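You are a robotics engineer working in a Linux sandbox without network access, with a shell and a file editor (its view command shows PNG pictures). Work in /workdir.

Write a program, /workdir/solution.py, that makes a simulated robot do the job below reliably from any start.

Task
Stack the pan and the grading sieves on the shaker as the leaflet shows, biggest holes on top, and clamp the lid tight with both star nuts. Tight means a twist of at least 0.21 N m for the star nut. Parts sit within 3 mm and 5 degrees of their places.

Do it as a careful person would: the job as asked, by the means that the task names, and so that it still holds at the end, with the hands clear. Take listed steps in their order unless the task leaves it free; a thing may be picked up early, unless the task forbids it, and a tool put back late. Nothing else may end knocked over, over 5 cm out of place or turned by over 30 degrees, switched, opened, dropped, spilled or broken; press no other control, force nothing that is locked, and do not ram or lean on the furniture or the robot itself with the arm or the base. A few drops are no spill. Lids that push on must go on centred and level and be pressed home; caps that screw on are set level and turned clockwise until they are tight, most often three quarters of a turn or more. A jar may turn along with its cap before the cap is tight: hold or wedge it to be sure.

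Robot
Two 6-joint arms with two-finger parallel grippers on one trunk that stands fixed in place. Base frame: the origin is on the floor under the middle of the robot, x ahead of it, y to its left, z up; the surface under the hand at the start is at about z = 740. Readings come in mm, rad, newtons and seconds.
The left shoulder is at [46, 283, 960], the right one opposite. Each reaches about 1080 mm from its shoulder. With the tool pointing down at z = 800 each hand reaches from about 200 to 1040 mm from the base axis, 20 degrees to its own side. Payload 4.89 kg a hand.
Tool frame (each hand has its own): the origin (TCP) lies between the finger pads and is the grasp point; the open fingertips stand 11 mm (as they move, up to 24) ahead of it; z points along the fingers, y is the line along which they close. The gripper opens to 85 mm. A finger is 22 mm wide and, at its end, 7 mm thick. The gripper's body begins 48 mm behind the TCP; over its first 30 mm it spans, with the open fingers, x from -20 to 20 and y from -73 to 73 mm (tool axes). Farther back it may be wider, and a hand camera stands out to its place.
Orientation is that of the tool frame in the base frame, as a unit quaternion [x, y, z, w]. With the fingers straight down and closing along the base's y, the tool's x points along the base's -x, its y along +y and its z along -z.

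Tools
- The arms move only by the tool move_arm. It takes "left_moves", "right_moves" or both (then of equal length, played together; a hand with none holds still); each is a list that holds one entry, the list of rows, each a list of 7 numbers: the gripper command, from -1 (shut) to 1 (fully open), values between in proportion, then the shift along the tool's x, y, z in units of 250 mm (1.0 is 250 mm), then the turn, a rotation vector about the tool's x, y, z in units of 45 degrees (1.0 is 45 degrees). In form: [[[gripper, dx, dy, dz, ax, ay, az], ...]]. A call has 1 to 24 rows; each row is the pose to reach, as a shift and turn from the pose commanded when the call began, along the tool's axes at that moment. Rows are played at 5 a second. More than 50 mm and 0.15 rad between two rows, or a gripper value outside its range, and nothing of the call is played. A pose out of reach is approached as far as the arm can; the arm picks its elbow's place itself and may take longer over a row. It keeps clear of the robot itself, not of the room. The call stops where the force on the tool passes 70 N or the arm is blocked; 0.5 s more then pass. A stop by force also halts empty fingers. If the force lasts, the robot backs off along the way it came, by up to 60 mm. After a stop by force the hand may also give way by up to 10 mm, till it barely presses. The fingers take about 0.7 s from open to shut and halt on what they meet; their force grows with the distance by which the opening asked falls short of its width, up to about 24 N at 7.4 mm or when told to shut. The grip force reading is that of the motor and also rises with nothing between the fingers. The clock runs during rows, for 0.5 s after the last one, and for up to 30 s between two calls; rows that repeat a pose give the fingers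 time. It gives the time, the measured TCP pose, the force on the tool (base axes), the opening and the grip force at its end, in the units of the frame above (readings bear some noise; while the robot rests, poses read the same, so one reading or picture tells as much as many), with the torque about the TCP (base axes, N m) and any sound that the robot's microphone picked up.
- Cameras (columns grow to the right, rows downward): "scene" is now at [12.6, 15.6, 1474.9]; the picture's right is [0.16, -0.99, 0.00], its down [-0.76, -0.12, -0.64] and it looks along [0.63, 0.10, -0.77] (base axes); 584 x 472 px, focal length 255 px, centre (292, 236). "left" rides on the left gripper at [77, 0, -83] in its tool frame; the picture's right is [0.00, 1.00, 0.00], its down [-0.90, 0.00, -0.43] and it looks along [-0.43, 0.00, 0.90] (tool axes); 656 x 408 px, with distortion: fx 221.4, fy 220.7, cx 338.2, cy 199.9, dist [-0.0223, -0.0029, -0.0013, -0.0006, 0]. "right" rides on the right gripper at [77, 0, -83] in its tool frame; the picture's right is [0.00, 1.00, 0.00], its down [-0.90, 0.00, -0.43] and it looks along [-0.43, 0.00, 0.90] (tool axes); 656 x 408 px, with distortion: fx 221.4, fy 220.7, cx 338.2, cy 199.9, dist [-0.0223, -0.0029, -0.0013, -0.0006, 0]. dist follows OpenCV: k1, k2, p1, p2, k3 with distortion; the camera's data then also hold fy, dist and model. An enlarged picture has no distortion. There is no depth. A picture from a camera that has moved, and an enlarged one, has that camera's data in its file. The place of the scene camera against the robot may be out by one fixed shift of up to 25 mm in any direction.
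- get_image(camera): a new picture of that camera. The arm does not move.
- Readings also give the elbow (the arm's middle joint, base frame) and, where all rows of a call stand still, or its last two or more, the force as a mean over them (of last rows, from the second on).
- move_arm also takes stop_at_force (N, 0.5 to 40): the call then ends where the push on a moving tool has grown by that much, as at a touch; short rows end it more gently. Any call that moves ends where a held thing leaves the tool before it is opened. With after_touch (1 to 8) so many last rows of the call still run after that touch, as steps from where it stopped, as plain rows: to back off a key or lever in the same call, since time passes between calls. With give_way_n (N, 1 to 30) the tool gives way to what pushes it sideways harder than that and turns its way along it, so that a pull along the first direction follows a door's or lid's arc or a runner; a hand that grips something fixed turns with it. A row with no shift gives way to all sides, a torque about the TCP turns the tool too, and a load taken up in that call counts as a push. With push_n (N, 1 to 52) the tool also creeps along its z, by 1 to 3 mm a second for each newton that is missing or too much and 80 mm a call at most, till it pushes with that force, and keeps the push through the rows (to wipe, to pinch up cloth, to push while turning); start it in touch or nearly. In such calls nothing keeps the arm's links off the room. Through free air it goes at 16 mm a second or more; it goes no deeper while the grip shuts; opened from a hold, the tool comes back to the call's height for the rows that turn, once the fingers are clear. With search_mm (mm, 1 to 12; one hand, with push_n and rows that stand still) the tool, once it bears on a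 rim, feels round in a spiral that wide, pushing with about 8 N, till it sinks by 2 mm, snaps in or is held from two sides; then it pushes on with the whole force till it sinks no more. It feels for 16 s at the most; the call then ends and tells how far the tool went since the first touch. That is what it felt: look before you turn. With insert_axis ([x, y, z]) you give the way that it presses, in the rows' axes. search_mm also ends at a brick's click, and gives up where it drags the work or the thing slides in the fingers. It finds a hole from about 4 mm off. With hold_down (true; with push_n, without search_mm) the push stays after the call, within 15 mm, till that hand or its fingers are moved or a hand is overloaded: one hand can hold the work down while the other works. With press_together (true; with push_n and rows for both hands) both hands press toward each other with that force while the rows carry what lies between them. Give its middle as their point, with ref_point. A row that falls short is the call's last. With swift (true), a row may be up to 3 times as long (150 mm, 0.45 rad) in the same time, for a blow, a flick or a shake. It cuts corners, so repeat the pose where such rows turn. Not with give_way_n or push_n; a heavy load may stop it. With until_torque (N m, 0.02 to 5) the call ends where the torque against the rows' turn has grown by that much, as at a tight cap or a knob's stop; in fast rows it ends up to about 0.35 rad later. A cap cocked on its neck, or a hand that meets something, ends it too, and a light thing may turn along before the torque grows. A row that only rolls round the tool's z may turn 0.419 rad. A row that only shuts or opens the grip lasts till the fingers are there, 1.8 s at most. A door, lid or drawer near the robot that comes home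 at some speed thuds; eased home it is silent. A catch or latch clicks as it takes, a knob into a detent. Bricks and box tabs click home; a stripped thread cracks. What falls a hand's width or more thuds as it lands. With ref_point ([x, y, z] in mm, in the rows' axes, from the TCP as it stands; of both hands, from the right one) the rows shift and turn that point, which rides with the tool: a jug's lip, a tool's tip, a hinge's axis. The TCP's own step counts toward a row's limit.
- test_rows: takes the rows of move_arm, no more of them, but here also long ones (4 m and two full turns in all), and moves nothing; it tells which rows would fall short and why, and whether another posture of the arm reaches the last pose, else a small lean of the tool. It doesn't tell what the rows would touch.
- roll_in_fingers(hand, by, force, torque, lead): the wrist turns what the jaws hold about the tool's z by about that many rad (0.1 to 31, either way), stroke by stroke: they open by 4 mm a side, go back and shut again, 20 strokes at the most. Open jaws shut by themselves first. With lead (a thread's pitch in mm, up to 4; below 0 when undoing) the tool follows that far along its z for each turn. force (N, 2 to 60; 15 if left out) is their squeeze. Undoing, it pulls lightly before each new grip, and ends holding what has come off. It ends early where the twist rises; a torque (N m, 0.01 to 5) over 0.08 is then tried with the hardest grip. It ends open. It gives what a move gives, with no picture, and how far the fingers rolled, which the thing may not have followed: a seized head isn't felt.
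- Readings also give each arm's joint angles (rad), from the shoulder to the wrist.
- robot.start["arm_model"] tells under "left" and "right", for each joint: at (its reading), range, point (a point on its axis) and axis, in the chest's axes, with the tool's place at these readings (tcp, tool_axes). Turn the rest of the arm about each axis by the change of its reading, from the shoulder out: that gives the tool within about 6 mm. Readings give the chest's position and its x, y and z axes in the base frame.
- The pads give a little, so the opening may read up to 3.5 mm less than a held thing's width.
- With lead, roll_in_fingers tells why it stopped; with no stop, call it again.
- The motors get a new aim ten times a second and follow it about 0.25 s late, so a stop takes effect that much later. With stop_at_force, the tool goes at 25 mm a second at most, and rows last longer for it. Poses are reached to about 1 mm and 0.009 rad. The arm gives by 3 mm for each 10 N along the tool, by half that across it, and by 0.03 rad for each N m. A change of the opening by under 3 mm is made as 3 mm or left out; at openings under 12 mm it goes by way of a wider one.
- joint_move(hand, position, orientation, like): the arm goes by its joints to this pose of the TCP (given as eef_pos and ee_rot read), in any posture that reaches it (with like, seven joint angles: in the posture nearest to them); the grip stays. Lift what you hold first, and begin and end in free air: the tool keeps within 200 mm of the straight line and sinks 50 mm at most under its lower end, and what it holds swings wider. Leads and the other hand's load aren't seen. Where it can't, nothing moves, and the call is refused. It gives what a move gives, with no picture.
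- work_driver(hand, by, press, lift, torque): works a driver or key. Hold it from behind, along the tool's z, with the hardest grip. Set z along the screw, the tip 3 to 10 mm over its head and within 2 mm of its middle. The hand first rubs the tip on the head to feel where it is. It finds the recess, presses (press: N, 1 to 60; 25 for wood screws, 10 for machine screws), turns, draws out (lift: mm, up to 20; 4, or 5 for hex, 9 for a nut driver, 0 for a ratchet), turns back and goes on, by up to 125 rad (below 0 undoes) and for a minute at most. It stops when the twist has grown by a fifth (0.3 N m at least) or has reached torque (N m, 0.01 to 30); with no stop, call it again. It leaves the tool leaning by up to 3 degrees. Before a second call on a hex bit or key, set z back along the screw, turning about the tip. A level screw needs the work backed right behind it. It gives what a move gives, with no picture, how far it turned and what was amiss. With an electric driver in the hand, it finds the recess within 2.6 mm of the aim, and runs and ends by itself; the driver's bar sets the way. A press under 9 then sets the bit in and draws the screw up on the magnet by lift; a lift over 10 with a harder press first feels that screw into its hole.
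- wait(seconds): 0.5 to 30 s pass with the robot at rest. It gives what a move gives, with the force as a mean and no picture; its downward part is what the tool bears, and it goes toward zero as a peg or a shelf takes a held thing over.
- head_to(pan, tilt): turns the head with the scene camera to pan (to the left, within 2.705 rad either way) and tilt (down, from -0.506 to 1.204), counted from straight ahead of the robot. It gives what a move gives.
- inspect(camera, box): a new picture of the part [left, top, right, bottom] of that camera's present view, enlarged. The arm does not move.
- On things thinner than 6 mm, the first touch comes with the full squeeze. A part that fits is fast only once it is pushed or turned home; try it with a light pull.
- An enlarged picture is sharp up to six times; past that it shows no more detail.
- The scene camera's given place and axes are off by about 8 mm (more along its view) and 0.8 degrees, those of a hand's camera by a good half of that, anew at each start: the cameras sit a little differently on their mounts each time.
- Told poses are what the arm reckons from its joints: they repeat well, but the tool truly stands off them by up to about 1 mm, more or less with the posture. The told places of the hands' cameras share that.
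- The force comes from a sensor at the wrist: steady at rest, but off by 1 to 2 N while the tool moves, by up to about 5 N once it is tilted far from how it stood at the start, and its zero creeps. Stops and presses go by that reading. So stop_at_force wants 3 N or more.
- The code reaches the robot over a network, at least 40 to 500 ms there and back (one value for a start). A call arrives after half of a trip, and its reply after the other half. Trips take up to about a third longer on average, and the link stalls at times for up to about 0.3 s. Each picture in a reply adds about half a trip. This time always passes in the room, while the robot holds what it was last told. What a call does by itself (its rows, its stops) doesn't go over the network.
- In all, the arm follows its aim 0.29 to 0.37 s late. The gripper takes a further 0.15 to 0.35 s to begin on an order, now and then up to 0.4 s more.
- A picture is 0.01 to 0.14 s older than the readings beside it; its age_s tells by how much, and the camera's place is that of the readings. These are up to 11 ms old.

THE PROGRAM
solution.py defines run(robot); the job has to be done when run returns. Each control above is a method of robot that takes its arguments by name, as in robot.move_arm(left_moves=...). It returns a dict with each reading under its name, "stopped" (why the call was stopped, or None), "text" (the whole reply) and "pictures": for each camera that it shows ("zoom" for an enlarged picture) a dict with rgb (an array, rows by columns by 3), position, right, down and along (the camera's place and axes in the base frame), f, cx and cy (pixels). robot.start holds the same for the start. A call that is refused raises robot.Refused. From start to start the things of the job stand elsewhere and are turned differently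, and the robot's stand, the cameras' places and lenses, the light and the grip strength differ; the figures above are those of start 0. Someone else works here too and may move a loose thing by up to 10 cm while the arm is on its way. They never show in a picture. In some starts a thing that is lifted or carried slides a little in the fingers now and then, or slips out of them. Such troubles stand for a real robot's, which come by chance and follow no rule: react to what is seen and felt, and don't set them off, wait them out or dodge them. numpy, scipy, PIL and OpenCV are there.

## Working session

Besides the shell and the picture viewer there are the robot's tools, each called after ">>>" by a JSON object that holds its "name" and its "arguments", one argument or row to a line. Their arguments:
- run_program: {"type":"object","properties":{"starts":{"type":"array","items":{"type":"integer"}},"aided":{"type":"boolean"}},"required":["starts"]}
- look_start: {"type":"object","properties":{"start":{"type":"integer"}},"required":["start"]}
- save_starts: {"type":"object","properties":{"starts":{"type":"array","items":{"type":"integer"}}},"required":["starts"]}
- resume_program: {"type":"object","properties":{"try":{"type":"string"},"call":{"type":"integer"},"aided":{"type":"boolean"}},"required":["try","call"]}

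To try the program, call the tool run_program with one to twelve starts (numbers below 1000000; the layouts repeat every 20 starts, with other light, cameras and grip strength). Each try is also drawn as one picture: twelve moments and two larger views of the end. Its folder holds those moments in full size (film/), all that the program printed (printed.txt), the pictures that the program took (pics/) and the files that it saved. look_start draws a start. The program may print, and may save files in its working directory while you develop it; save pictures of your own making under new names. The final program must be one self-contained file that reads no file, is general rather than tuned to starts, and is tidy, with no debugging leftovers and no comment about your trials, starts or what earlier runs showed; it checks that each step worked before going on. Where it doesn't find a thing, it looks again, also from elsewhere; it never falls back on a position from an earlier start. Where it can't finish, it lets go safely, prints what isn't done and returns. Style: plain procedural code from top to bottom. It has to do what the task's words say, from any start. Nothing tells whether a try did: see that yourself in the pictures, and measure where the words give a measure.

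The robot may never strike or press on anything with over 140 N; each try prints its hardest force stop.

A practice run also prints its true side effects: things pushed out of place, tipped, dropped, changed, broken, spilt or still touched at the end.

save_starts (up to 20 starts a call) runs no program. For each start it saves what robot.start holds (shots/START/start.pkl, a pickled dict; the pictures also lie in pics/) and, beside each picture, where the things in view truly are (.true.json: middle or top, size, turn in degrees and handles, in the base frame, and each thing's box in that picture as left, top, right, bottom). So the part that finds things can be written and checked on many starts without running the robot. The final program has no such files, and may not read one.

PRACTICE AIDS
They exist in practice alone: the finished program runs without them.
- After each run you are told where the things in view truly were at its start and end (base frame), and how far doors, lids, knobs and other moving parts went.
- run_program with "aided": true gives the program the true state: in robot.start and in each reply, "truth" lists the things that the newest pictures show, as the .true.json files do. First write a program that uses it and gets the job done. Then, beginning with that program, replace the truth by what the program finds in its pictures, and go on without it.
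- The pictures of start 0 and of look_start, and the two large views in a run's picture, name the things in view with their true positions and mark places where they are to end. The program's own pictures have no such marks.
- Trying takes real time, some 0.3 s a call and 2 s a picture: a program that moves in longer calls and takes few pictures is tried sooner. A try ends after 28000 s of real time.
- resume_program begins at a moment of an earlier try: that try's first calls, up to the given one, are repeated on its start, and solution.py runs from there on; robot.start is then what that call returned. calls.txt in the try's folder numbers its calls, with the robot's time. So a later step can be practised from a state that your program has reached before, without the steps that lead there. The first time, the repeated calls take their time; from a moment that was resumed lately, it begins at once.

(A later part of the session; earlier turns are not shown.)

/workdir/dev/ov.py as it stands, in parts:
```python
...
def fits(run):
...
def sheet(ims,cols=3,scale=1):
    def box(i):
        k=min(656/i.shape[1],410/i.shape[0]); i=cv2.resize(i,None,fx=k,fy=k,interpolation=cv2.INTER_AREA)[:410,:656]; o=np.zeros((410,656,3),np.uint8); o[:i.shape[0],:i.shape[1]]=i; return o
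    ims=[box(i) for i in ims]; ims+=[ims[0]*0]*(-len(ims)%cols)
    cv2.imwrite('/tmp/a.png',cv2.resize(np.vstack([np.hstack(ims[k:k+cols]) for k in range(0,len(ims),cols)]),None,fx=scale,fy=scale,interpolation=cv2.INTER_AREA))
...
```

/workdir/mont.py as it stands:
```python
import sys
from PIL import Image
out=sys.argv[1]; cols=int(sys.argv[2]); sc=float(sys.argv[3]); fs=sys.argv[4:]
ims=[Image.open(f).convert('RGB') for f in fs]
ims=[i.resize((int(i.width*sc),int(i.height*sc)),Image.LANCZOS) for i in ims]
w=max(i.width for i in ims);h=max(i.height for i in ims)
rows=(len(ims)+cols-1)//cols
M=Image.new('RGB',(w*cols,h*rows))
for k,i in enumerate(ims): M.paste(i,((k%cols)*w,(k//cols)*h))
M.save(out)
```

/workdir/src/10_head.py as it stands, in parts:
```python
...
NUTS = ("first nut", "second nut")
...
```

```bash
cd /workdir; cat src/75_stack.py src/80_nuts.py src/90_run.py; cat dev/trace.py
```

```text
# ---------------------------------------------------------------- the stack

def free_nuts(job):
    """A nut that the finished stack would shut in is moved to a free spot beforehand."""
    for name in NUTS:
        if name in job["things"]:
            job["fetching at"] = job["things"][name][0, 3]
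            later = dict(job, things={name: job["things"][name], "lid": seats_of(job, "left", "lid")[0]})
            if best_grasp(later, name)[0] > best_grasp(job, name)[0] + 100:
                put_down(job, pick(job, name))


def lies_on_stack(job, name):
    place = relative(job["shaker"], job["things"][name])[:3, 3]
    return length(place[:2]) < 45 and place[2] > -20


def sits_right(job, arm, name):
    """Look at the stack's top part from where the hand is and, if it seems wrong, from elsewhere."""
    seat, fits = seats_of(job, arm, name)[0], []
    for yaw in (None, 0, -100):
        if yaw is not None:
            go_to_see(job, arm, raised(seat, 30)[:3, 3], 260, 10, ARMS[arm] * yaw)
        elif length(relative(seat, tool_of(job, arm))[:2, 3]) > 70:
            continue
        view = close_up(job, arm, name, job["things"][name], 20)
        for spread in ((1.5, 1.5, 2.5, 0.04, 0.04, 0.04), (7, 7, 7, 0.15, 0.15, 0.1)):
            fits.append(fit_thing(view, name, job["things"][name], spread))
            if fits[-1][1] > 0.7:
                break
        job["things"][name], quality = max(fits, key=lambda fit: fit[1])
        off = relative(seat, job["things"][name])
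        if quality > 0.45 and length(off[:2, 3]) < 2.7 and abs(off[2, 3]) < 2.7 and tilt_of(off) < 2 * DEG:
            return True
        fits = [(frame, quality - 0.15) for frame, quality in fits]
    return False


def stack_up(job):
    """Put on part after part. Whatever does not sit right is taken off again, down to a part that does."""
    done = job["done"]
    for _ in range(4 * len(STACK)):
        name = STACK[len(done)]
        arm, seat = bring_in(job, name)
        if seat is not None:
            let_go(job, arm, 45)
        for _ in range(2 * len(STACK)):
            if lies_on_stack(job, name):
                done.append(name)
            if not done or sits_right(job, arm, done[-1]):
                break
            name = done.pop()
            arm = pick(job, name)
            put_down(job, arm)
        if len(done) == len(STACK):
            return
    raise RuntimeError(f"the {STACK[len(done)]} does not go into its place")


# ---------------------------------------------------------------- the star nuts

STROKE = 300 * DEG


def roll_rows(angle, width, lead=0.0, rest=0):
    """Rows that roll the tool about its z, clockwise from above, advancing by lead for each turn."""
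    angles = np.linspace(0, angle, int(abs(angle) / ROW_ROLL) + 2)[1:]
    rows = np.zeros((len(angles), 7))
    rows[:, 0], rows[:, 3], rows[:, 6] = width / 42.5 - 1, angles / (2 * np.pi) * lead / 250, angles / (45 * DEG)
    return np.vstack([rows] + rest * [rows[-1]])


def roll_of(job, arm):
    return posture(arm, tool_of(job, arm))["roll"]


def nut_grip(job, arm, name):
    """The upright tool pose around a nut on its post, with the wrist rolled as it is now."""
    return spun(pose(job["things"][name][:3, 3] + NUT["grip"]), yaw_of(tool_of(job, arm) @ DOWN)) @ DOWN


def regrip(job, arm, name):
    """Open, wind the wrist back and shut on the nut again; gives the torque read with open fingers."""
    back = roll_rows(-STROKE / 2 - roll_of(job, arm), NUT["opening"], rest=1)
    send_rows(job, arm, np.vstack([roll_rows(0, NUT["opening"]), back]))
    off = (nut_grip(job, arm, name) - tool_of(job, arm))[:3, 3]
    if length(off * (1, 1, 0.5)) > 1.2:
        straight(job, arm, nut_grip(job, arm, name))
    zero = job["now"][arm + "_ft_torque"][2]
    set_fingers(job, arm, 0)
    if not NUT["widths"][0] < job["now"][arm + "_width"] < NUT["widths"][1]:
        raise RuntimeError(f"the {name} is not on its post")
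    return zero


def turn_nut(job, arm, name, angle, **options):
    """Turn the gripped nut down its thread; tells whether it went all the way."""
    before = roll_of(job, arm)
    whole = send_rows(job, arm, roll_rows(angle, 0, THREAD_PITCH, rest=2), **options)
    job["things"][name] = raised(job["things"][name], (before - roll_of(job, arm)) / (2 * np.pi) * THREAD_PITCH)
    return whole


def start_thread(job, arm, name):
    """Turn the nut under a light push until a light pull no longer lifts it."""
    seat, pull = job["things"][name], np.outer((0.5, 1, 1), (0, 0, -4))
    for _ in range(4):
        job["things"][name] = seat
        regrip(job, arm, name)
        turn_nut(job, arm, name, STROKE, push_n=3)
        before = tool_of(job, arm)
        send(job, arm, pose(pull), 0)
        rise = (tool_of(job, arm) - before)[2, 3]
        send(job, arm, pose(-pull), 0)
        if rise < 2:
            return
    raise RuntimeError(f"the {name}'s thread does not take")


def run_down(job, arm, name, lowest):
    """Spin the nut down until it is snug or its underside is at the height lowest."""
    for _ in range(12):
        angle = (job["things"][name][2, 3] - lowest) / THREAD_PITCH * 2 * np.pi
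        if angle < 0.5:
            return
        regrip(job, arm, name)
        if not turn_nut(job, arm, name, min(angle, STROKE), until_torque=SNUG):
            return


def tighten(job, arm, name):
    """Turn the nut on step by step, reading the twist at rest; gives the highest twist that it held.

    The fingers ride over the lobes of a tight nut, so that the twist rises and falls.
    """
    place, twists = job["things"][name], []
    for _ in range(6):
        zero = regrip(job, arm, name)
        for _ in range(30):
            step = 0.8 if len(twists) > 2 and max(twists[-3:]) < 0.6 * SNUG else 0.2
            if roll_of(job, arm) + step > STROKE / 2:
                break
            turn_nut(job, arm, name, step)
            twists.append(job["now"][arm + "_ft_torque"][2] - zero)
            if twists[-1] >= TIGHTEN_TO or sum(twist > TIGHT + 0.03 for twist in twists) > 11:
                job["things"][name] = place
                return max(twists)
    return max(twists)


def leave_nut(job, arm, name):
    """Take the hand off a nut and look how far over the lid's bar it stands; gives that gap."""
    set_fingers(job, arm, NUT["opening"])
    draw_up(job, arm, 45)
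    guess = job["things"][name]
    frame, quality = fit_thing(close_up(job, arm, name, guess), name, guess, (0.6, 0.6, 4, 0.01, 0.01, 0.3))
    if quality > 0.5:
        job["things"][name] = raised(guess, (frame - guess)[2, 3])
    return job["things"][name][2, 3] - bar_height(job, arm)


def go_to_nut(job, arm, name):
    """Put the open fingers around a nut on its post, with the wrist wound back."""
    grip = nut_grip(job, arm, name)
    grip = spun(grip, -STROKE / 2 - posture(arm, grip)["roll"])
    if not (travel(job, arm, within_reach(arm, raised(grip, 45)), NUT["opening"])
            and straight(job, arm, within_reach(arm, raised(grip, 22)))
            and straight(job, arm, grip, step=5, stop_at_force=8)):
        raise RuntimeError(f"the hand cannot get to the {name} on its post")


def bar_height(job, arm):
    return job[arm]["shaker"][2, 3] + STACK_STEP * STACK.index("lid") + BAR_TOP


def put_on_post(job, name):
    """Stand a nut on a free post, with the open fingers left around it; gives the arm."""
    for _ in range(7):
        arm, seat = bring_in(job, name)
        if seat is not None:
            job["things"][name], job[arm]["held"] = seat, None
            set_fingers(job, arm, NUT["opening"])
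            straight(job, arm, nut_grip(job, arm, name))
            return arm
    raise RuntimeError(f"the {name} does not go onto its post")


def clamp(job):
    """Screw both nuts down. The first stops just short of the lid, as one nut alone would tip it."""
    arms = {}
    for name in NUTS:
        arm = arms[name] = put_on_post(job, name)
        start_thread(job, arm, name)
        job["done"].append(name)
        if name == NUTS[0]:
            run_down(job, arm, name, bar_height(job, arm) + 1.0)
        else:
            run_down(job, arm, name, bar_height(job, arm) - 1.0)
            tighten(job, arm, name)
        leave_nut(job, arm, name)
    for name in NUTS:
        go_to_nut(job, arms[name], name)
        twist = tighten(job, arms[name], name)
        if leave_nut(job, arms[name], name) > 4:
            raise RuntimeError(f"the {name} sticks above the lid")
        job["twists"][name] = twist


# ---------------------------------------------------------------- the job

def new_job(robot):
    scene = robot.start["pictures"]["scene"]
    job = {"robot": robot, "now": robot.start, "scene": make_view(scene, told_camera(scene)),
           "scene shift": np.zeros(3), "things": {}, "fetching at": 0, "mistakes": [], "misses": [],
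           "done": [], "twists": {}}
    for arm in ARMS:
        picture = robot.start["pictures"][arm]
        job[arm] = {"lens": make_view(picture, None), "mount": relative(tool_of(job, arm), told_camera(picture)),
                    "bias": np.zeros(3), "correction": pose(), "width": 85.0, "held": None, "parked": False}
    return job


def stand_clear(job):
    """Put down what is still held, open the fingers and take both hands away."""
    for arm in ARMS:
        if job[arm]["held"]:
            set_aside(job, arm)
        if job[arm]["width"] < 1:
            set_fingers(job, arm, NUT["opening"])
            draw_up(job, arm, 45)
        park(job, arm)


def run(robot):
    job = new_job(robot)
    try:
        survey(job)
        free_nuts(job)
        stack_up(job)
        clamp(job)
    except (RuntimeError, robot.Refused) as trouble:
        print("Stopped:", trouble)
    try:
        if "shaker" in job:
            stand_clear(job)
    except (RuntimeError, robot.Refused) as trouble:
        print("The hands are not clear:", trouble)
    for name in PARTS:
        twist = job["twists"].get(name, 0)
        if name not in job["done"]:
            print(f"Not done: the {name} is not in its place.")
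        elif name in NUTS:
            print(f"The {name} holds {twist:.2f} N m." if twist >= TIGHT else f"Not done: the {name} is not tight.")


# ======== development tracing
import json as _json, time as _time
np.set_printoptions(suppress=True, linewidth=220, precision=1)
_T = {"job": None, "depth": 0, "n": 0, "truth": [], "f": None}
def _out(*a):
    t = _T["job"]["now"]["time_s"] if _T["job"] else 0
    _T["f"].write("%6.1f #%d %s%s\n" % (t, _T["n"], " " * _T["depth"], " ".join(str(x) for x in a))); _T["f"].flush()
def _s(x):
    if isinstance(x, np.ndarray) and x.shape == (4, 4):
        u = x if x[2, 2] > 0 else x @ DOWN
        return "<%s y%.1f t%.1f>" % (x[:3, 3], yaw_of(u) / DEG, tilt_of(u) / DEG)
    if isinstance(x, dict): return ""
    if isinstance(x, (tuple, list)): return "(" + " ".join(_s(y) for y in x[:9]) + ")"
    if isinstance(x, (float, np.floating)): return "%.2f" % x
    return str(x).replace("\n", "")[:260]
class _Log:
    def __init__(s, robot):
        s.r = robot; s.start = robot.start; s.Refused = robot.Refused; s.f = open('log.jsonl', 'w'); s.put('start', {}, robot.start)
    def put(s, name, kw, r):
        d = {k: v for k, v in r.items() if k != 'pictures'}
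        s.f.write(_json.dumps(dict(n=_T["n"], name=name, kw=kw, r=d), default=lambda o: o.tolist() if hasattr(o, 'tolist') else str(o)) + '\n'); s.f.flush()
    def __getattr__(s, name):
        def call(**kw):
            r = getattr(s.r, name)(**kw); _T["n"] += 1; s.put(name, kw, r)
            if r.get("pictures"): _T["truth"] = r.get("truth") or []
            if r.get("stopped"): _out("! stopped", r["stopped"][:90])
            if "out of reach" in r["text"] or "search_mm" in kw: _out("! text", [l for l in r["text"].split("\n") if not l.startswith(('left_', 'right_', 'chest', 'head', 'time'))])
            return r
        return call
def _near(frame):
    if not _T["truth"]: return ""
    t = min(_T["truth"], key=lambda t: np.linalg.norm(np.array(t['centre']) - frame[:3, 3] - [0, 0, 15]))
    return "TRUE %s %s y%s t%s" % (t['centre'][:2], t['foot_top_z'], t['yaw'], t['tilt'])
def _wrap(name, enter=False):
    f = globals()[name]
    def g(*a, **k):
        if enter: _out(">", name, _s(a)); _T["depth"] += 1
        t = _time.process_time()
        try: r = f(*a, **k)
        finally: _T["depth"] -= enter
        more = ""
        if name == "new_job": _T["job"] = r
        job = _T["job"]
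        if name == "fit_thing":
            more = _near(r[0]) if a[1] not in ("shaker", "post") else _s(a[2])
            import pickle; v = {k2: x for k2, x in a[0].items() if k2 not in ("edges", "colours", "rgb")}
            with open("fits.pkl", "ab") as fh: pickle.dump((_T["n"], v, a[1:], r), fh)
            a = a[1:2]
        if name == "calibrate":
            h = job[a[1]]; more = "bias %s corr %s %s shaker %s" % (h["bias"], h["correction"][:3, 3], Rotation.from_matrix(h["correction"][:3, :3]).as_rotvec() * 1000, _s(h["shaker"]))
        if name == "survey": more = {k2: _s(v[:2, 3]) for k2, v in job["things"].items()}
        if name == "check_hold" and job[a[1]]["held"]: more = _s(job[a[1]]["held"]["pose"])
        if name in ("turn_nut", "take", "set_fingers"): n = job["now"]; more = "z %s F %s T %s w %s %s" % (n[a[1] + "_eef_pos"][2], n[a[1] + "_ft_force"], n[a[1] + "_ft_torque"][2], n[a[1] + "_width"], n[a[1] + "_finger_force"])
        if name == "assign": more = [(n_, round(float(max(s[0] for s in a[1] if s[1] == n_)), 2)) for n_ in {s[1] for s in a[1]}]; a = ()
        _out(name, _s(a), "->", _s(r), more, "cpu %.1f" % (_time.process_time() - t) if _time.process_time() - t > 1 else "")
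        return r
    globals()[name] = g
for _n in ("survey", "bring_in", "search", "set_aside", "put_down", "free_nuts", "start_thread", "run_down", "tighten", "calibrate"): _wrap(_n, True)
for _n in ("new_job", "fit_thing", "best_grasp", "travel", "locate", "take", "check_hold", "height_over", "sits_right", "leave_nut", "turn_nut", "assign"): _wrap(_n)
_run = run
def run(robot):
    _T["f"] = open("trace.txt", "w"); t = _time.time()
    _run(_Log(robot)); print("real %.0f s, cpu %.0f s" % (_time.time() - t, _time.process_time()))
```

```bash
cd /workdir; grep -n "left the tool" runs/016_start19/trace.txt runs/016_start15/trace.txt; awk '/left the tool/{f=1} f{print; c++} c>45{exit}' runs/016_start19/trace.txt | cut -c1-260; ls runs/016_start19 runs/016_start19/film; cat dev/tr.py dev/sum.py dev/lg.py
```

```text
runs/016_start19/trace.txt:66: 104.9 #58  ! stopped stopped in row 5 (left hand): the held thing left the tool; the commanded pose is now the 
runs/016_start19/trace.txt:163: 235.0 #139  ! stopped stopped in row 5 (left hand): the held thing left the tool; the commanded pose is now the 
runs/016_start19/trace.txt:181: 254.6 #152  ! stopped stopped in row 5 (left hand): the held thing left the tool; the commanded pose is now the 
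runs/016_start19/trace.txt:273: 441.8 #245  ! stopped stopped in row 8 (right hand): the held thing left the tool; the commanded pose is now the
runs/016_start15/trace.txt:217: 421.1 #208  ! stopped stopped in row 7 (right hand): the held thing left the tool; the commanded pose is now the
 104.9 #58  ! stopped stopped in row 5 (left hand): the held thing left the tool; the commanded pose is now the 
 106.3 #58  take ( left blue sieve <[655.6 196.2 775.4] y-60.1 t0.2>) -> True z 845.7 F [-0.1, -0.4, -1.2] T -0.02 w 0.0 21.3 
 106.3 #58  > put_down ( left)
 109.8 #61   assign () -> (blue sieve lid) [('blue sieve', 0.84), ('lid', 0.46)] 
 109.8 #62   fit_thing (blue sieve) -> (<[691.5 216.3 740.8] y0.0 t0.1> 0.80) TRUE [692.0, 215.0] [740.0, 774.0] y174.0 t0 
 109.8 #62   locate ( left blue sieve) -> True  
 109.8 #62  put_down ( left) -> None  
 109.8 #62 bring_in ( blue sieve) -> (left None)  cpu 1.5
 113.3 #63 travel ( left <[558.   83.3 970. ] y-34.1 t34.0> 30) -> True  
 113.3 #64 fit_thing (pan) -> (<[619.3  41.9 784.6] y60.2 t0.4> 0.84) TRUE [620.0, 40.0] [784.0, 818.0] y-32.0 t0 
 113.3 #64 sits_right ( left pan) -> True  
 113.3 #64 > bring_in ( blue sieve)
 113.3 #64  best_grasp ( blue sieve) -> (19.73 left <[643.2 203.3 775.9] y-75.0 t0.1>)  
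 116.9 #65  travel ( left <[643.2 203.3 845.9] y-75.0 t0.1> 26) -> True  
 116.9 #66  assign () -> (blue sieve) [('blue sieve', 0.8)] 
 116.9 #67  fit_thing (blue sieve) -> (<[691.9 216.3 740.3] y-0.1 t0.2> 0.84) TRUE [692.0, 215.0] [740.0, 774.0] y174.0 t0 
 116.9 #67  locate ( left blue sieve) -> True  
 116.9 #67  best_grasp ( blue sieve) -> (11.50 left <[643.6 203.6 775.4] y-75.1 t0.2>)  
 125.3 #71  take ( left blue sieve <[643.6 203.6 775.4] y-75.1 t0.2>) -> True z 845.1 F [0.1, -0.7, -1.9] T -0.03 w 3.6 25.3 
 128.3 #72  travel ( left <[447.3  27.4 874.6] y-74.6 t0.0>) -> True  
 128.3 #73  fit_thing (blue sieve) -> (<[494.3  42.8 830.2] y0.3 t0.6> 0.83) TRUE [494.0, 41.0] [830.0, 865.0] y177.0 t1 
 128.3 #73  check_hold ( left) -> True <[ 0.7 50.  43.1] y-75.0 t0.1> 
 130.9 #75  fit_thing (blue sieve) -> (<[620.1  40.  839.1] y0.2 t0.4> 0.83) TRUE [620.0, 39.0] [839.0, 874.0] y177.0 t0 
 130.9 #75  check_hold ( left) -> True <[ 0.7 50.  43. ] y-75.0 t0.1> 
 133.4 #77  ! stopped stopped in row 12 (left hand): the force on the tool changed by as much as was asked; the 
 136.5 #78  fit_thing (blue sieve) -> (<[620.3  41.  812.4] y0.2 t0.1> 0.79) TRUE [620.0, 39.0] [812.0, 847.0] y177.0 t0 
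 136.5 #78  check_hold ( left) -> True <[ 0.6 50.  42.9] y-75.0 t0.1> 
 136.5 #78  height_over ( left <[620.5  41.  811.6] y0.4 t0.0>) -> 0.78  
 136.5 #78 bring_in ( blue sieve) -> (left <[620.5  41.  811.6] y0.4 t0.0>)  cpu 2.1
 140.2 #81 fit_thing (blue sieve) -> (<[620.2  41.1 812.8] y0.2 t0.2> 0.78) TRUE [620.0, 39.0] [812.0, 846.0] y177.0 t0 
 140.2 #81 sits_right ( left blue sieve) -> True  
 140.2 #81 > bring_in ( green sieve)
 140.2 #81  best_grasp ( green sieve) -> (18.54 left <[774.4  -8.7 775.6] y-75.0 t0.0>)  
 144.5 #82  travel ( left <[774.4  -8.7 845.6] y-75.0 t0.0> 26) -> True  
 144.5 #83  assign () -> (green sieve) [('green sieve', 0.89)] 
 144.5 #84  fit_thing (green sieve) -> (<[820.2   4.5 740.1] y-0.0 t0.3> 0.78) TRUE [820.0, 3.0] [740.0, 774.0] y-144.0 t0 
 144.5 #84  locate ( left green sieve) -> True  
 144.5 #84  best_grasp ( green sieve) -> (13.03 left <[771.9  -8.3 775.1] y-75.0 t0.3>)  
 153.2 #88  take ( left green sieve <[771.9  -8.3 775.1] y-75.0 t0.3>) -> True z 844.5 F [-0.1, -0.6, -2.0] T -0.01 w 4.1 24.7 
 158.9 #89  travel ( left <[447.3  27.4 902.6] y-74.6 t0.0>) -> True  cpu 1.4
 158.9 #90  fit_thing (green sieve) -> (<[495.2  43.2 867. ] y0.3 t0.4> 0.82) TRUE [495.0, 42.0] [867.0, 902.0] y-142.0 t0 
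 158.9 #90  check_hold ( left) -> True <[ 1.5 49.9 35.2] y-75.0 t0.3> 
 161.6 #92  fit_thing (green sieve) -> (<[620.4  40.9 867.6] y0.4 t0.3> 0.81) TRUE [620.0, 39.0] [868.0, 902.0] y-142.0 t0 
 161.6 #92  check_hold ( left) -> True <[ 1.4 49.9 35.3] y-75.0 t0.2> 
 164.1 #94  ! stopped stopped in row 12 (left hand): the force on the tool changed by as much as was asked; the 
 167.0 #95  fit_thing (green sieve) -> (<[621.1  40.8 840.7] y0.4 t0.1> 0.80) TRUE [621.0, 39.0] [840.0, 875.0] y-142.0 t0 
runs/016_start19:
calls.txt
film
film.png
fits.pkl
log.jsonl
pics
printed.txt
solution.py
trace.txt

runs/016_start19/film:
00_0s.png
01_38s.png
02_82s.png
03_136s.png
04_192s.png
05_264s.png
06_370s.png
07_518s.png
08_677s.png
09_838s.png
10_988s.png
11_1133s.png
import sys,json,glob
d=sorted(glob.glob(f'/workdir/runs/{sys.argv[1]}*'))[0]; N=list(map(int,sys.argv[2:]))
for l in open(d+'/log.jsonl'):
    e=json.loads(l)
    if e['n'] in N: print(e['n'],' | '.join('%s %d %d z%d-%d y%d t%d'%(t['name'].split()[-1],*t['centre'][:2],*t['foot_top_z'],t['yaw'],t['tilt']) for t in e['r'].get('truth') or [] if 'tilt' in t))
# one line per run: outcome from the last truth, and notable events from the trace
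import json,glob,sys,re,numpy as np
for d in sorted(sum([glob.glob(f'/workdir/runs/{a}*') for a in sys.argv[1:]],[])):
    T=open(d+'/trace.txt').read().split('\n'); ev=[]; cur=''; hs=[]
    for l in T:
        m=re.search(r'#(\d+) +> bring_in \( (\w+)',l)
        if m: ev.append('| %s#%s'%(m[2][:3],m[1]))
        if '> search' in l: ev.append('SEARCH')
        if '> set_aside' in l: ev.append('aside')
        if 'left the tool' in l: ev.append('SLIP')
        if 'DROP' in l: ev.append('DROP')
        if re.search(r'sits_right.*False',l): ev.append('NOTRIGHT')
        if re.search(r'take \(.*False',l): ev.append('miss')
        if re.search(r'locate \(.*False',l): ev.append('gone')
        if re.search(r'travel \(.*False',l): ev.append('notravel')
        if re.search(r'check_hold \(.*False',l): ev.append('nohold')
        m=re.search(r'height_over.*-> ([-\d.]+)',l)
        if m and prev_hold: ev.append('%.1f'%float(m[1]))
        prev_hold='check_hold' in l
        m=re.search(r' (tighten|leave_nut).*-> ([-\d.]+)',l)
        if m: ev.append(m[1][0]+m[2])
    print(d.split('/')[-1],*ev)
import sys,json,glob,numpy as np
d=sorted(glob.glob(f'/workdir/runs/{sys.argv[1]}*'))[0]; R=[tuple(map(int,a.split('-'))) for a in sys.argv[2:]]
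for l in open(d+'/log.jsonl'):
    e=json.loads(l); r=e['r']; kw=e['kw']
    if any(a<=e['n']<=b for a,b in R) and e['name']=='move_arm':
        h='left' if 'left_moves' in kw else 'right'; rows=np.array(kw.pop(h+'_moves')[0]); x=rows[-1]
        print(e['n'],r['time_s'],h[0],len(rows),'dz%.1f rz%.2f'%(x[3]*250,x[6]*np.pi/4),*kw.values(),'|',*r[h+'_eef_pos'],'q',r[h+'_joint angles'][6],'F',*r[h+'_ft_force'],'T',r[h+'_ft_torque'][2],'w',r[h+'_width'],'STOP' if r['stopped'] else '')
```

```bash
cd /workdir; sed -n 262,320p runs/016_start19/trace.txt | cut -c1-230; python3 dev/tr.py 016_start19 $(seq 240 270); python3 dev/lg.py 016_start19 243-248; tail -30 runs/016_start19/printed.txt
```

```text
 423.4 #233 run_down ( left first nut 969.59) -> None  
 426.4 #236 fit_thing (first nut) -> (<[620.6 -30.1 969.5] y26.8 t1.6> 0.93) TRUE [620.0, -30.0] [970.0, 990.0] y146.0 t0 
 426.4 #236 leave_nut ( left first nut) -> 0.89  
 426.4 #236 > bring_in ( second nut)
 426.4 #236  best_grasp ( second nut) -> (30.89 right <[ 522.6 -163.7  767.6] y0.0 t0.0>)  
 433.6 #238  travel ( right <[ 522.6 -163.7  837.6] y0.0 t0.0> 44) -> True  
 433.6 #239  assign () -> (second nut) [('second nut', 0.87)] 
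 433.6 #240  fit_thing (second nut) -> (<[ 520.9 -162.8  741.1] y-19.2 t0.5> 0.82) TRUE [520.0, -163.0] [740.0, 760.0] y-139.0 t0 
 433.6 #240  locate ( right second nut) -> True  
 433.6 #240  best_grasp ( second nut) -> (8.91 right <[ 520.7 -162.8  768.1] y-4.2 t0.5>)  
 441.8 #244  take ( right second nut <[ 520.7 -162.8  768.1] y-4.2 t0.5>) -> True z 837.7 F [0.9, -0.1, -0.6] T 0.01 w 31.6 28.6 
 441.8 #245  ! stopped stopped in row 8 (right hand): the held thing left the tool; the commanded pose is now the
 443.9 #245  travel ( right <[ 559.5  110.1 1026.6] y-59.9 t0.0>) -> False  
 443.9 #245  > put_down ( right)
 447.4 #248   assign () -> () [('second nut', 0.13)] 
 447.4 #248   locate ( right second nut) -> False  
 447.4 #248   > search ( second nut)
 451.1 #251    assign () -> () [('second nut', 0.37)] 
 456.0 #252    travel ( left <[ 681.1  157.5 1049.7] y117.3 t0.0> 30) -> True  
 456.0 #253    assign () -> () [('second nut', 0.37)] 
 464.8 #255    travel ( right <[ 680.9  -76.8 1049.4] y-111.2 t0.0> 30) -> True  
 464.8 #256    assign () -> () [('second nut', 0.37)] 
 473.9 #258    travel ( left <[ 621.9  368.1 1049.7] y134.9 t0.0> 30) -> True  
 473.9 #259    assign () -> () [('second nut', 0.37)] 
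 483.4 #261    travel ( right <[ 621.6 -287.2 1049.4] y-126.9 t0.0> 30) -> True  
 483.4 #262    assign () -> () [('second nut', 0.37)] 
 492.2 #264    travel ( left <[ 400.5  187.2 1049.7] y105.9 t0.0> 30) -> True  
 492.2 #265    assign () -> () [('second nut', 0.37)] 
 500.1 #267    travel ( right <[ 400.2 -106.6 1049.4] y-97.6 t0.0> 30) -> True  
 500.1 #268    assign () -> (second nut) [('second nut', 0.37)] 
 500.1 #268   search ( second nut) -> None  cpu 1.6
 500.1 #268  put_down ( right) -> None  cpu 1.6
 500.1 #268 bring_in ( second nut) -> (right None)  cpu 2.2
 500.1 #268 > bring_in ( second nut)
 500.1 #268  best_grasp ( second nut) -> (82.43 right <[896.4 -40.7 768.7] y0.0 t8.0>)  
 504.5 #269  travel ( right <[896.4 -40.7 838.7] y0.0 t8.0> 44) -> True  
 504.5 #270  assign () -> () [] 
 504.5 #270  locate ( right second nut) -> False  
 504.5 #270  > search ( second nut)
 509.0 #273   assign () -> () [('second nut', 0.36)] 
 513.8 #274   travel ( left <[ 681.1  157.5 1049.7] y117.3 t0.0> 30) -> True  
 513.8 #275   assign () -> () [('second nut', 0.36)] 
 522.5 #277   travel ( right <[ 680.9  -76.8 1049.4] y-111.2 t0.0> 30) -> True  
 522.5 #278   assign () -> () [('second nut', 0.36)] 
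 531.7 #280   travel ( left <[ 621.9  368.1 1049.7] y134.9 t0.0> 30) -> True  
 531.7 #281   assign () -> () [('second nut', 0.36)] 
 541.2 #283   travel ( right <[ 621.6 -287.2 1049.4] y-126.9 t0.0> 30) -> True  
 541.2 #284   assign () -> () [('second nut', 0.36)] 
 550.0 #286   travel ( left <[ 400.5  187.2 1049.7] y105.9 t0.0> 30) -> True  
 550.0 #287   assign () -> () [('second nut', 0.36)] 
 557.9 #289   travel ( right <[ 400.2 -106.6 1049.4] y-97.6 t0.0> 30) -> True  
 557.9 #290   assign () -> (second nut) [('second nut', 0.36)] 
 557.9 #290  search ( second nut) -> None  cpu 1.5
 557.9 #290  best_grasp ( second nut) -> (34.95 right <[517.6 -34.7 767.6] y0.0 t0.0>)  
 562.1 #291  travel ( right <[517.6 -34.7 837.6] y0.0 t0.0> 44) -> True  
 562.1 #292  assign () -> () [('second nut', 0.11)] 
 562.1 #292  locate ( right second nut) -> False  
 562.1 #292  > search ( second nut)
 565.8 #295   assign () -> () [('second nut', 0.37)] 
240 pan 620 40 z784-818 y-32 t0 | sieve 620 39 z812-846 y177 t0 | sieve 620 39 z840-874 y-142 t0 | sieve 620 40 z868-902 y-161 t0 | sieve 620 40 z896-930 y-115 t0 | sieve 620 40 z924-958 y-54 t0 | lid 620 40 z952-993 y90 t0 | nut 620 -30 z970-990 y146 t0 | nut 520 -163 z740-760 y-139 t0
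241 pan 620 40 z784-818 y-32 t0 | sieve 620 39 z812-846 y177 t0 | sieve 620 39 z840-874 y-142 t0 | sieve 620 40 z868-902 y-161 t0 | sieve 620 40 z896-930 y-115 t0 | sieve 620 40 z924-958 y-54 t0 | lid 620 40 z952-993 y90 t0 | nut 620 -30 z970-990 y146 t0 | nut 520 -163 z740-760 y-139 t0
242 pan 620 40 z784-818 y-32 t0 | sieve 620 39 z812-846 y177 t0 | sieve 620 39 z840-874 y-142 t0 | sieve 620 40 z868-902 y-161 t0 | sieve 620 40 z896-930 y-115 t0 | sieve 620 40 z924-958 y-54 t0 | lid 620 40 z952-993 y90 t0 | nut 620 -30 z970-990 y146 t0 | nut 520 -163 z740-760 y-139 t0
243 pan 620 40 z784-818 y-32 t0 | sieve 620 39 z812-846 y177 t0 | sieve 620 39 z840-874 y-142 t0 | sieve 620 40 z868-902 y-161 t0 | sieve 620 40 z896-930 y-115 t0 | sieve 620 40 z924-958 y-54 t0 | lid 620 40 z952-993 y90 t0 | nut 620 -30 z970-990 y146 t0 | nut 520 -163 z740-761 y-139 t0
244 pan 620 40 z784-818 y-32 t0 | sieve 620 39 z812-846 y177 t0 | sieve 620 39 z840-874 y-142 t0 | sieve 620 40 z868-902 y-161 t0 | sieve 620 40 z896-930 y-115 t0 | sieve 620 40 z924-958 y-54 t0 | lid 620 40 z952-993 y90 t0 | nut 620 -30 z970-990 y146 t0 | nut 521 -164 z809-830 y-139 t0
245 pan 620 40 z784-818 y-32 t0 | sieve 620 39 z812-846 y177 t0 | sieve 620 39 z840-874 y-142 t0 | sieve 620 40 z868-902 y-161 t0 | sieve 620 40 z896-930 y-115 t0 | sieve 620 40 z924-958 y-54 t0 | lid 620 40 z952-993 y90 t0 | nut 620 -30 z970-990 y146 t0 | nut 523 -35 z740-762 y-139 t178
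246 
247 
248 
249 
250 
251 
252 
253 
254 
255 
256 
257 
258 
259 
260 
261 
262 
263 
264 
265 
266 
267 
268 
269 
270 
243 439.9 r 3 dz0.0 rz0.00 | 520.5 -162.3 768.2 q 0.333 F 0.5 0.1 0.4 T -0.01 w 31.6 
244 441.8 r 6 dz-69.9 rz-0.01 | 520.5 -163.4 837.7 q 0.323 F 0.9 -0.1 -0.6 T 0.01 w 31.6 
245 443.9 r 12 dz-188.7 rz0.97 | 498.7 43.3 979.2 q 1.405 F 0.8 0.1 -0.3 T -0.02 w 0.0 STOP
246 445.9 r 3 dz0.0 rz0.00 | 498.7 43.4 979.3 q 1.405 F 0.8 0.0 -0.3 T -0.02 w 40.0 
247 447.4 r 4 dz-60.0 rz-0.00 | 498.6 43.6 1039.4 q 1.405 F 0.0 -0.1 -0.5 T -0.03 w 40.0 
Stopped: no hand can take the second nut where it lies
Not done: the first nut is not tight.
Not done: the second nut is not in its place.
real 1588 s, cpu 68 s
```

View /workdir/runs/016_start19/film.png

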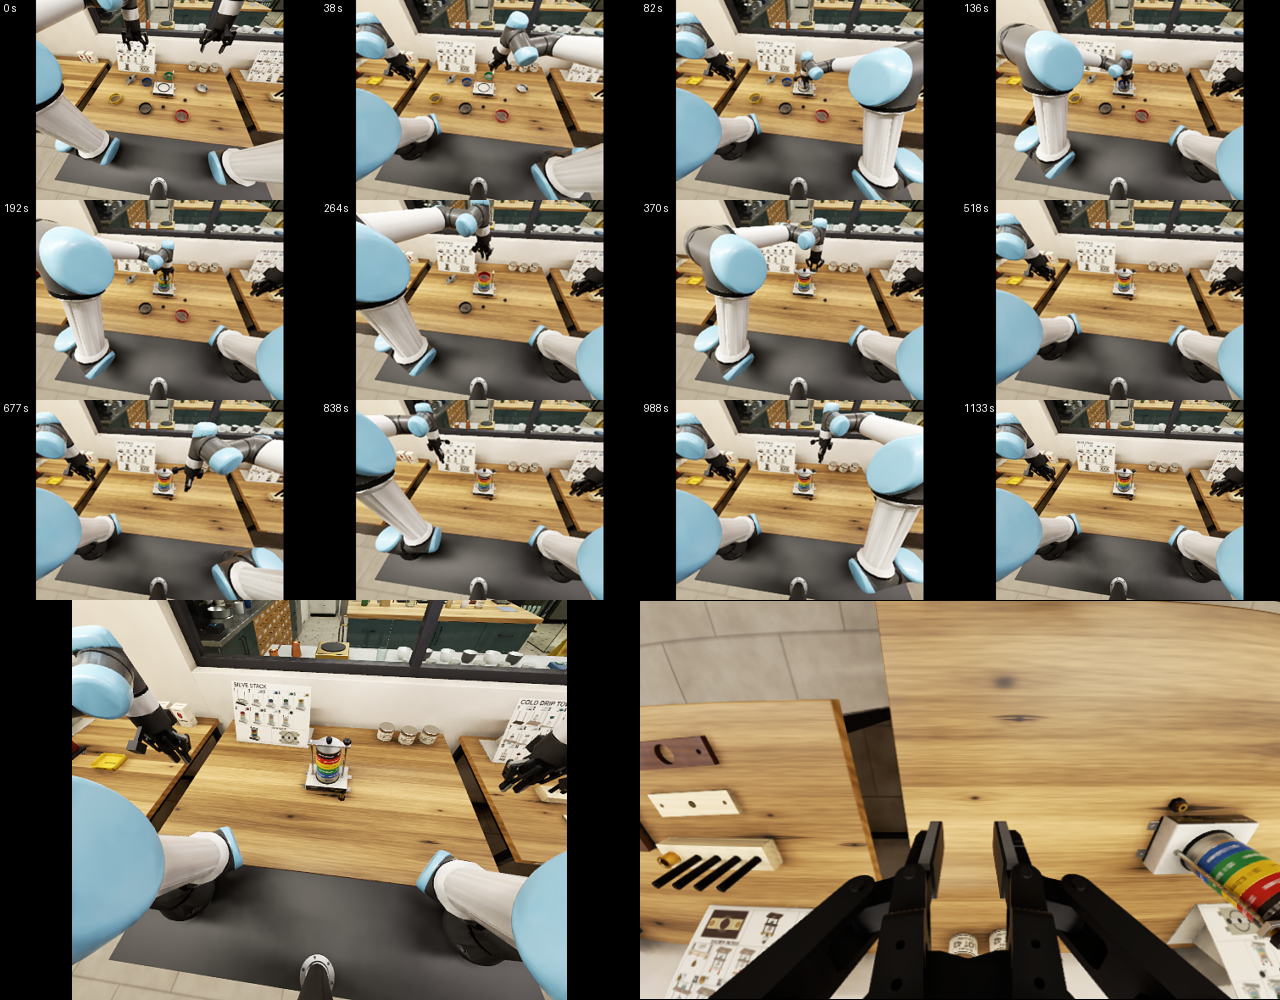

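```bash
cd /workdir; ls runs/016_start15/pics | sed -n '/^21[0-9]/p'; ls runs/016_start19/pics | sed -n '/^29[0-3]/p;/^24[5-9]/p'; sed -n 214,245p runs/016_start15/trace.txt | cut -c1-220; cat dev/mont.py; python3 dev/slips.py 2>&1 | tail -60
```

```text
291_zoom.json
291_zoom.png
292_zoom.json
292_zoom.png
 411.7 #203  locate ( right second nut) -> True  
 411.7 #203  best_grasp ( second nut) -> (7.11 right <[523.7 -26.6 766.7] y-39.9 t1.7>)  
 421.1 #207  take ( right second nut <[523.7 -26.6 766.7] y-39.9 t1.7>) -> True z 836.2 F [0.1, -0.9, -0.4] T -0.01 w 30.4 41.2 
 421.1 #208  ! stopped stopped in row 7 (right hand): the held thing left the tool; the commanded pose is now the
 423.3 #208  travel ( right <[ 610.2   60.  1025.6] y-75.0 t0.0>) -> False  
 423.3 #208  > put_down ( right)
 427.0 #211   assign () -> () [] 
 427.0 #211   locate ( right second nut) -> False  
 427.0 #211   > search ( second nut)
 431.3 #214    assign () -> (second nut) [('second nut', 0.44)] 
 431.3 #214   search ( second nut) -> None  
 431.3 #214  put_down ( right) -> None  
 431.3 #214 bring_in ( second nut) -> (right None)  cpu 1.1
 431.3 #214 > bring_in ( second nut)
 431.3 #214  best_grasp ( second nut) -> (31.72 left <[322.2 119.  766.6] y0.0 t0.0>)  
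 435.6 #215  travel ( left <[322.2 119.  836.6] y0.0 t0.0> 44) -> True  
 435.6 #216  assign () -> (second nut) [('second nut', 0.74)] 
 435.6 #217  fit_thing (second nut) -> (<[330.2 123.6 739.4] y19.7 t1.0> 0.23) TRUE [330.0, 122.0] [740.0, 760.0] y23.0 t180 
 435.6 #217  fit_thing (second nut) -> (<[327.6 123.1 735.4] y24.2 t10.9> 0.31) TRUE [330.0, 122.0] [740.0, 760.0] y23.0 t180 
 435.6 #217  locate ( left second nut) -> False  
 435.6 #217  > search ( second nut)
 440.2 #220   assign () -> () [('second nut', 0.44)] 
 445.5 #221   travel ( left <[ 731.5  107.4 1048.8] y115.2 t0.0> 30) -> True  
 445.5 #222   assign () -> () [('second nut', 0.44)] 
 454.8 #224   travel ( right <[ 731.5 -127.2 1048.5] y-116.6 t0.0> 30) -> True  
 454.8 #225   assign () -> () [('second nut', 0.44)] 
 464.5 #227   travel ( left <[ 672.2  317.8 1048.8] y130.7 t0.0> 30) -> True  
 464.5 #228   assign () -> () [('second nut', 0.44)] 
 474.5 #230   travel ( right <[ 672.3 -337.6 1048.5] y-132.5 t0.0> 30) -> True  
 474.5 #231   assign () -> () [('second nut', 0.44)] 
 483.9 #233   travel ( left <[ 451.   137.2 1048.8] y104.3 t0.0> 30) -> True  
 483.9 #234   assign () -> () [('second nut', 0.44)] cat: dev/mont.py: No such file or directory
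```

```bash
cd /workdir; ls runs/016_start15/pics | head -100 | tr '\n' ' '; ls runs/016_start15/pics | wc -l; cat mont.py; cat dev/ov.py; cat dev/slips.py
```

```text
000_left.json 000_left.png 000_right.json 000_right.png 000_scene.json 000_scene.png 004_zoom.json 004_zoom.png 005_zoom.json 005_zoom.png 007_zoom.json 007_zoom.png 010_zoom.json 010_zoom.png 012_zoom.json 012_zoom.png 015_zoom.json 015_zoom.png 016_left.json 016_left.png 019_zoom.json 019_zoom.png 021_zoom.json 021_zoom.png 023_left.json 023_left.png 027_zoom.json 027_zoom.png 030_zoom.json 030_zoom.png 032_zoom.json 032_zoom.png 035_zoom.json 035_zoom.png 036_right.json 036_right.png 039_zoom.json 039_zoom.png 041_zoom.json 041_zoom.png 042_right.json 042_right.png 046_right.json 046_right.png 047_zoom.json 047_zoom.png 055_zoom.json 055_zoom.png 057_zoom.json 057_zoom.png 061_zoom.json 061_zoom.png 065_zoom.json 065_zoom.png 068_right.json 068_right.png 069_zoom.json 069_zoom.png 076_zoom.json 076_zoom.png 079_zoom.json 079_zoom.png 082_zoom.json 082_zoom.png 086_zoom.json 086_zoom.png 089_right.json 089_right.png 090_zoom.json 090_zoom.png 097_zoom.json 097_zoom.png 099_zoom.json 099_zoom.png 103_zoom.json 103_zoom.png 107_zoom.json 107_zoom.png 111_left.json 111_left.png 112_zoom.json 112_zoom.png 119_zoom.json 119_zoom.png 121_zoom.json 121_zoom.png 125_zoom.json 125_zoom.png 128_zoom.json 128_zoom.png 132_right.json 132_right.png 133_zoom.json 133_zoom.png 140_zoom.json 140_zoom.png 142_zoom.json 142_zoom.png 146_zoom.json 146_zoom.png 334
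import sys
from PIL import Image
out=sys.argv[1]; cols=int(sys.argv[2]); sc=float(sys.argv[3]); fs=sys.argv[4:]
ims=[Image.open(f).convert('RGB') for f in fs]
ims=[i.resize((int(i.width*sc),int(i.height*sc)),Image.LANCZOS) for i in ims]
w=max(i.width for i in ims);h=max(i.height for i in ims)
rows=(len(ims)+cols-1)//cols
M=Image.new('RGB',(w*cols,h*rows))
for k,i in enumerate(ims): M.paste(i,((k%cols)*w,(k//cols)*h))
M.save(out)
from data import *
def fits(run):
    d=sorted(glob.glob(f'/workdir/runs/{run}*'),key=len)[0]; f=open(d+'/fits.pkl','rb')
    ns=[e['n'] for e in map(json.loads,open(d+'/log.jsonl')) if e['name'] in('inspect','get_image')]
    ps=[p for p in sorted(glob.glob(d+'/pics/*.png')) if '/000_' not in p]
    zs=[p for p in ps if 'zoom' in p]; zn=[e['n'] for e in map(json.loads,open(d+'/log.jsonl')) if e['name']=='inspect']
    M=dict(zip(zn,zs))
    while True:
        try: n,v,a,r=pickle.load(f)
        except EOFError: return
        if n in M: v=dict(v,edges={}); v['rgb']=cv2.imread(M[n])[...,::-1].copy(); yield n,v,a,r
def overlay(v,name,F):
    im=v['rgb'][...,::-1].copy(); im=(255*(im/255.)**.6).astype(np.uint8); o=unhidden(v,outline_of(name,relative(F,v['camera'])[:3,3]),F)
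    for u in drawn(v,o,F)[0]: cv2.circle(im,tuple((u*16).astype(int).tolist()),12,(255,0,255),-1,cv2.LINE_AA,4)
    return im
def sheet(ims,cols=3,scale=1):
    def box(i):
        k=min(656/i.shape[1],410/i.shape[0]); i=cv2.resize(i,None,fx=k,fy=k,interpolation=cv2.INTER_AREA)[:410,:656]; o=np.zeros((410,656,3),np.uint8); o[:i.shape[0],:i.shape[1]]=i; return o
    ims=[box(i) for i in ims]; ims+=[ims[0]*0]*(-len(ims)%cols)
    cv2.imwrite('/tmp/a.png',cv2.resize(np.vstack([np.hstack(ims[k:k+cols]) for k in range(0,len(ims),cols)]),None,fx=scale,fy=scale,interpolation=cv2.INTER_AREA))
if __name__=='__main__':
    import os
    if os.path.exists('/tmp/a.png'): os.remove('/tmp/a.png')
    ids=list(map(int,sys.argv[2:])); D={n:overlay(v,a[0],r[0]) for n,v,a,r in fits(sys.argv[1]) if n in ids}
    sheet(list(D.values()),min(len(D),3 if len(D)!=4 else 2),.9)
import json,glob,sys,re,numpy as np
for d in sorted(sum([glob.glob(f'/workdir/runs/{a}*') for a in sys.argv[1:]],[])):
    try: L=[json.loads(l) for l in open(d+'/log.jsonl')]
    except: continue
    out=[]
    for e in L:
        if 'left the tool' in (e['r'].get('stopped') or ''):
            h='left' if 'left_moves' in e['kw'] else 'right'
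            out.append('#%d %s/%d %s'%(e['n'],re.search(r'row \d+',e['r']['stopped'])[0],len(e['kw'][h+'_moves'][0]),np.round(e['r'][h+'_eef_pos']).astype(int).tolist()))
    if out: print(d.split('/')[-1],'; '.join(out))
```

```bash
cd /workdir; python3 dev/slips.py 0 2>&1 | tail -70; cat dev/x_cycle.py; cat dev/ed.py
```

```text
005_start0 #91 row 5/9 [683, -218, 963]
012_start1 #73 row 6/6 [489, -78, 845]
012_start11 #41 row 4/10 [564, -124, 846]; #101 row 9/12 [529, 124, 914]
013_start10 #107 row 7/14 [672, -86, 926]; #151 row 6/6 [867, 390, 844]; #162 row 5/6 [862, 387, 845]; #173 row 6/6 [862, 386, 846]
013_start13 #110 row 7/14 [702, -171, 924]; #174 row 17/17 [602, 50, 840]
013_start6 #109 row 5/6 [757, -371, 847]
014_start16 #128 row 5/6 [578, -72, 827]; #133 row 5/6 [577, -70, 828]; #153 row 6/6 [576, -68, 831]; #168 row 4/6 [576, -68, 830]; #183 row 5/6 [576, -68, 830]; #188 row 6/6 [578, -71, 827]; #198 row 5/6 [578, -70, 827]; #203 row 6/6 [576, -69, 830]; #208 row 6/6 [578, -71, 827]; #218 row 6/6 [578, -71, 827]; #228 row 6/6 [578, -71, 827]; #238 row 5/6 [576, -68, 830]
014_start18 #62 row 6/7 [665, 78, 820]; #67 row 6/7 [666, 78, 820]; #72 row 7/7 [666, 77, 821]; #77 row 6/7 [666, 78, 820]; #82 row 6/7 [666, 77, 820]; #87 row 6/7 [666, 77, 820]; #92 row 6/7 [666, 78, 819]; #97 row 7/7 [666, 77, 820]; #102 row 6/7 [666, 77, 820]; #107 row 7/7 [666, 77, 820]; #112 row 6/7 [666, 78, 820]; #117 row 6/7 [666, 78, 820]; #122 row 6/7 [665, 78, 820]; #127 row 7/7 [666, 78, 820]; #132 row 6/7 [665, 78, 820]; #137 row 7/7 [665, 77, 820]; #142 row 5/7 [666, 77, 819]; #147 row 6/7 [666, 77, 820]; #152 row 6/7 [665, 77, 820]; #157 row 7/7 [666, 77, 820]; #162 row 6/7 [666, 77, 820]; #167 row 6/7 [665, 78, 820]; #172 row 7/7 [665, 78, 820]; #177 row 7/7 [665, 78, 821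]; #182 row 7/7 [666, 77, 820]; #187 row 6/7 [665, 78, 820]; #192 row 6/7 [665, 78, 820]; #197 row 5/7 [666, 78, 819]; #202 row 7/7 [665, 78, 820]; #207 row 6/7 [666, 78, 819]; #212 row 7/7 [665, 78, 821]; #217 row 7/7 [665, 78, 820]; #222 row 6/7 [666, 78, 819]; #266 row 5/6 [634, -208, 844]
015_start19 #40 row 5/6 [638, -291, 845]
015_start22 #253 row 5/6 [552, -125, 844]; #265 row 5/6 [595, 25, 902]; #474 row 5/6 [861, -295, 844]
015_start26 #217 row 6/6 [497, -72, 902]
016_start15 #208 row 7/9 [605, 55, 1018]
016_start19 #58 row 5/6 [656, 196, 846]; #139 row 5/6 [436, 147, 845]; #152 row 5/6 [446, 173, 845]; #245 row 8/12 [499, 43, 979]
016_start4 #118 row 5/6 [423, 371, 846]
016_start7 #104 row 5/6 [401, 382, 844]

def _stack(job):
    sh = job["shaker"][:2, 3]
    T = [t for t in job["now"].get("truth") or [] if t["name"] in ("catch pan", "grading sieve") and np.linalg.norm(t["centre"][:2] - sh) < 40]
    return sorted([(*t["centre"], t["yaw"], t["tilt"]) for t in T], key=lambda s: s[2])
def _cycles(job, arm, name, count, f):
    rng = np.random.default_rng(int(abs(job["shaker"][0, 3]) * 1000))
    tool = tool_of(job, arm); sh = job[arm]["shaker"]; lev = STACK.index(name)
    seat = spun(pose(sh[:3, 3] + (0, 0, 28 * lev)), yaw_of(tool @ DOWN)); nominal = raised(seat, 35) @ DOWN
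    side = np.sign(relative(nominal, tool)[1, 3]); nominal = nominal @ pose((0, 50 * side, 0))
    for k in range(count):
        rec = {"lev": lev, "d": float(rng.choice([0, 0.7, 1.4])), "v": int(rng.integers(2))}
        def note(key): rec[key] = (_stack(job), job["now"][arm + "_ft_force"], job["now"]["stopped"], _T["n"], job["now"][arm + "_eef_pos"], job["now"][arm + "_ft_torque"], float((tool_of(job, arm) - nominal)[2, 3]))
        straight(job, arm, nominal); note("start")
        send(job, arm, pose(np.zeros((1, 3))), 0); note("close")
        dz = (tool_of(job, arm) - nominal)[2, 3]
        job[arm]["held"] = {"name": name, "pose": relative(raised(nominal, dz), seat)}
        a = rng.uniform(0, 7); aim = pose(rec["d"] * np.array([np.cos(a), np.sin(a), 0])) @ seat
        follow(job, arm, station_of(arm, np.stack([tool_of(job, arm), raised(nominal, 10), tool_for(job, arm, raised(aim, 10))])), step=6); note("lift")
        straight(job, arm, tool_for(job, arm, raised(aim, -1)), step=1.2, stop_at_force=3); note("down")
        rec["h"] = float(height_over(job, arm, seat))
        if rec["h"] > 1.5 or (rec["v"] and lev == 0):
            down = -relative(tool_of(job, arm), seat)[:3, 2]
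            send(job, arm, pose(np.zeros((4, 3))), 0, push_n=5, search_mm=3, insert_axis=down.tolist()); note("search")
            rec["h2"] = float(height_over(job, arm, seat))
        job[arm]["held"] = None
        set_fingers(job, arm, 22); note("open")
        f.write(_json.dumps(rec, default=lambda o: o.tolist()) + "\n"); f.flush()
        S = _stack(job)
        if any(abs(s[2] - 801 - 28 * i) > 1 or s[4] > 1 for i, s in enumerate(S)):
            print("bad", lev, k, rec["d"], rec["v"], S[0], S[-1])
            if len(S) == lev + 1: return False
    draw_up(job, arm, 45)
    return True
def _run(robot):
    job = new_job(robot); survey(job); f = open("cycles.jsonl", "w")
    for name, count in zip(STACK, (25, 0, 0, 10, 0, 15)):
        arm, _ = put_on(job, name)
        if count and not _cycles(job, arm, name, count, f): return
        job["done"].append(name); del job["things"][name]
def sub(p,*pairs):
    import glob
    p=glob.glob('/workdir/src/'+p+'*')[0] if p[0].isdigit() else '/workdir/'+p; s=open(p).read()
    for a,b in pairs:
        assert a in s,(p,a); s=s.replace(a,b)
    open(p,'w').write(s)
def redef(p,name,new):
    import glob,re
    p=glob.glob('/workdir/src/'+p+'*')[0]; s=open(p).read(); i=s.index('def '+name+'('); j=s.find('\n\n\n',i)
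    open(p,'w').write(s[:i]+new.strip('\n')+(s[j:] if j>0 else '\n'))
```

```bash
cd /workdir/dev; python3 - <<'E'
from ov import *
ims=[]
for n,v,a,r in fits('016_start15'):
    if n in (203,217): ims.append((255*(v['rgb'][...,::-1]/255.)**.6).astype(np.uint8)); print(n,v['rgb'].shape)
    if a[0] in NUTS: print(n,a[0],np.round(r[0][:3,3]),round(r[1],2))
sheet(ims,2,1)
E
```

```text
160 first nut [ 752. -169.  740.] 0.78
166 first nut [610. -82. 998.] 0.9
169 first nut [670. -80. 999.] 0.89
172 first nut [670. -80. 977.] 0.92
200 first nut [670. -80. 970.] 0.84
203 (412, 656, 3)
203 second nut [524. -27. 740.] 0.78
217 (412, 656, 3)
217 second nut [330. 124. 739.] 0.23
217 (412, 656, 3)
217 second nut [328. 123. 735.] 0.31
```

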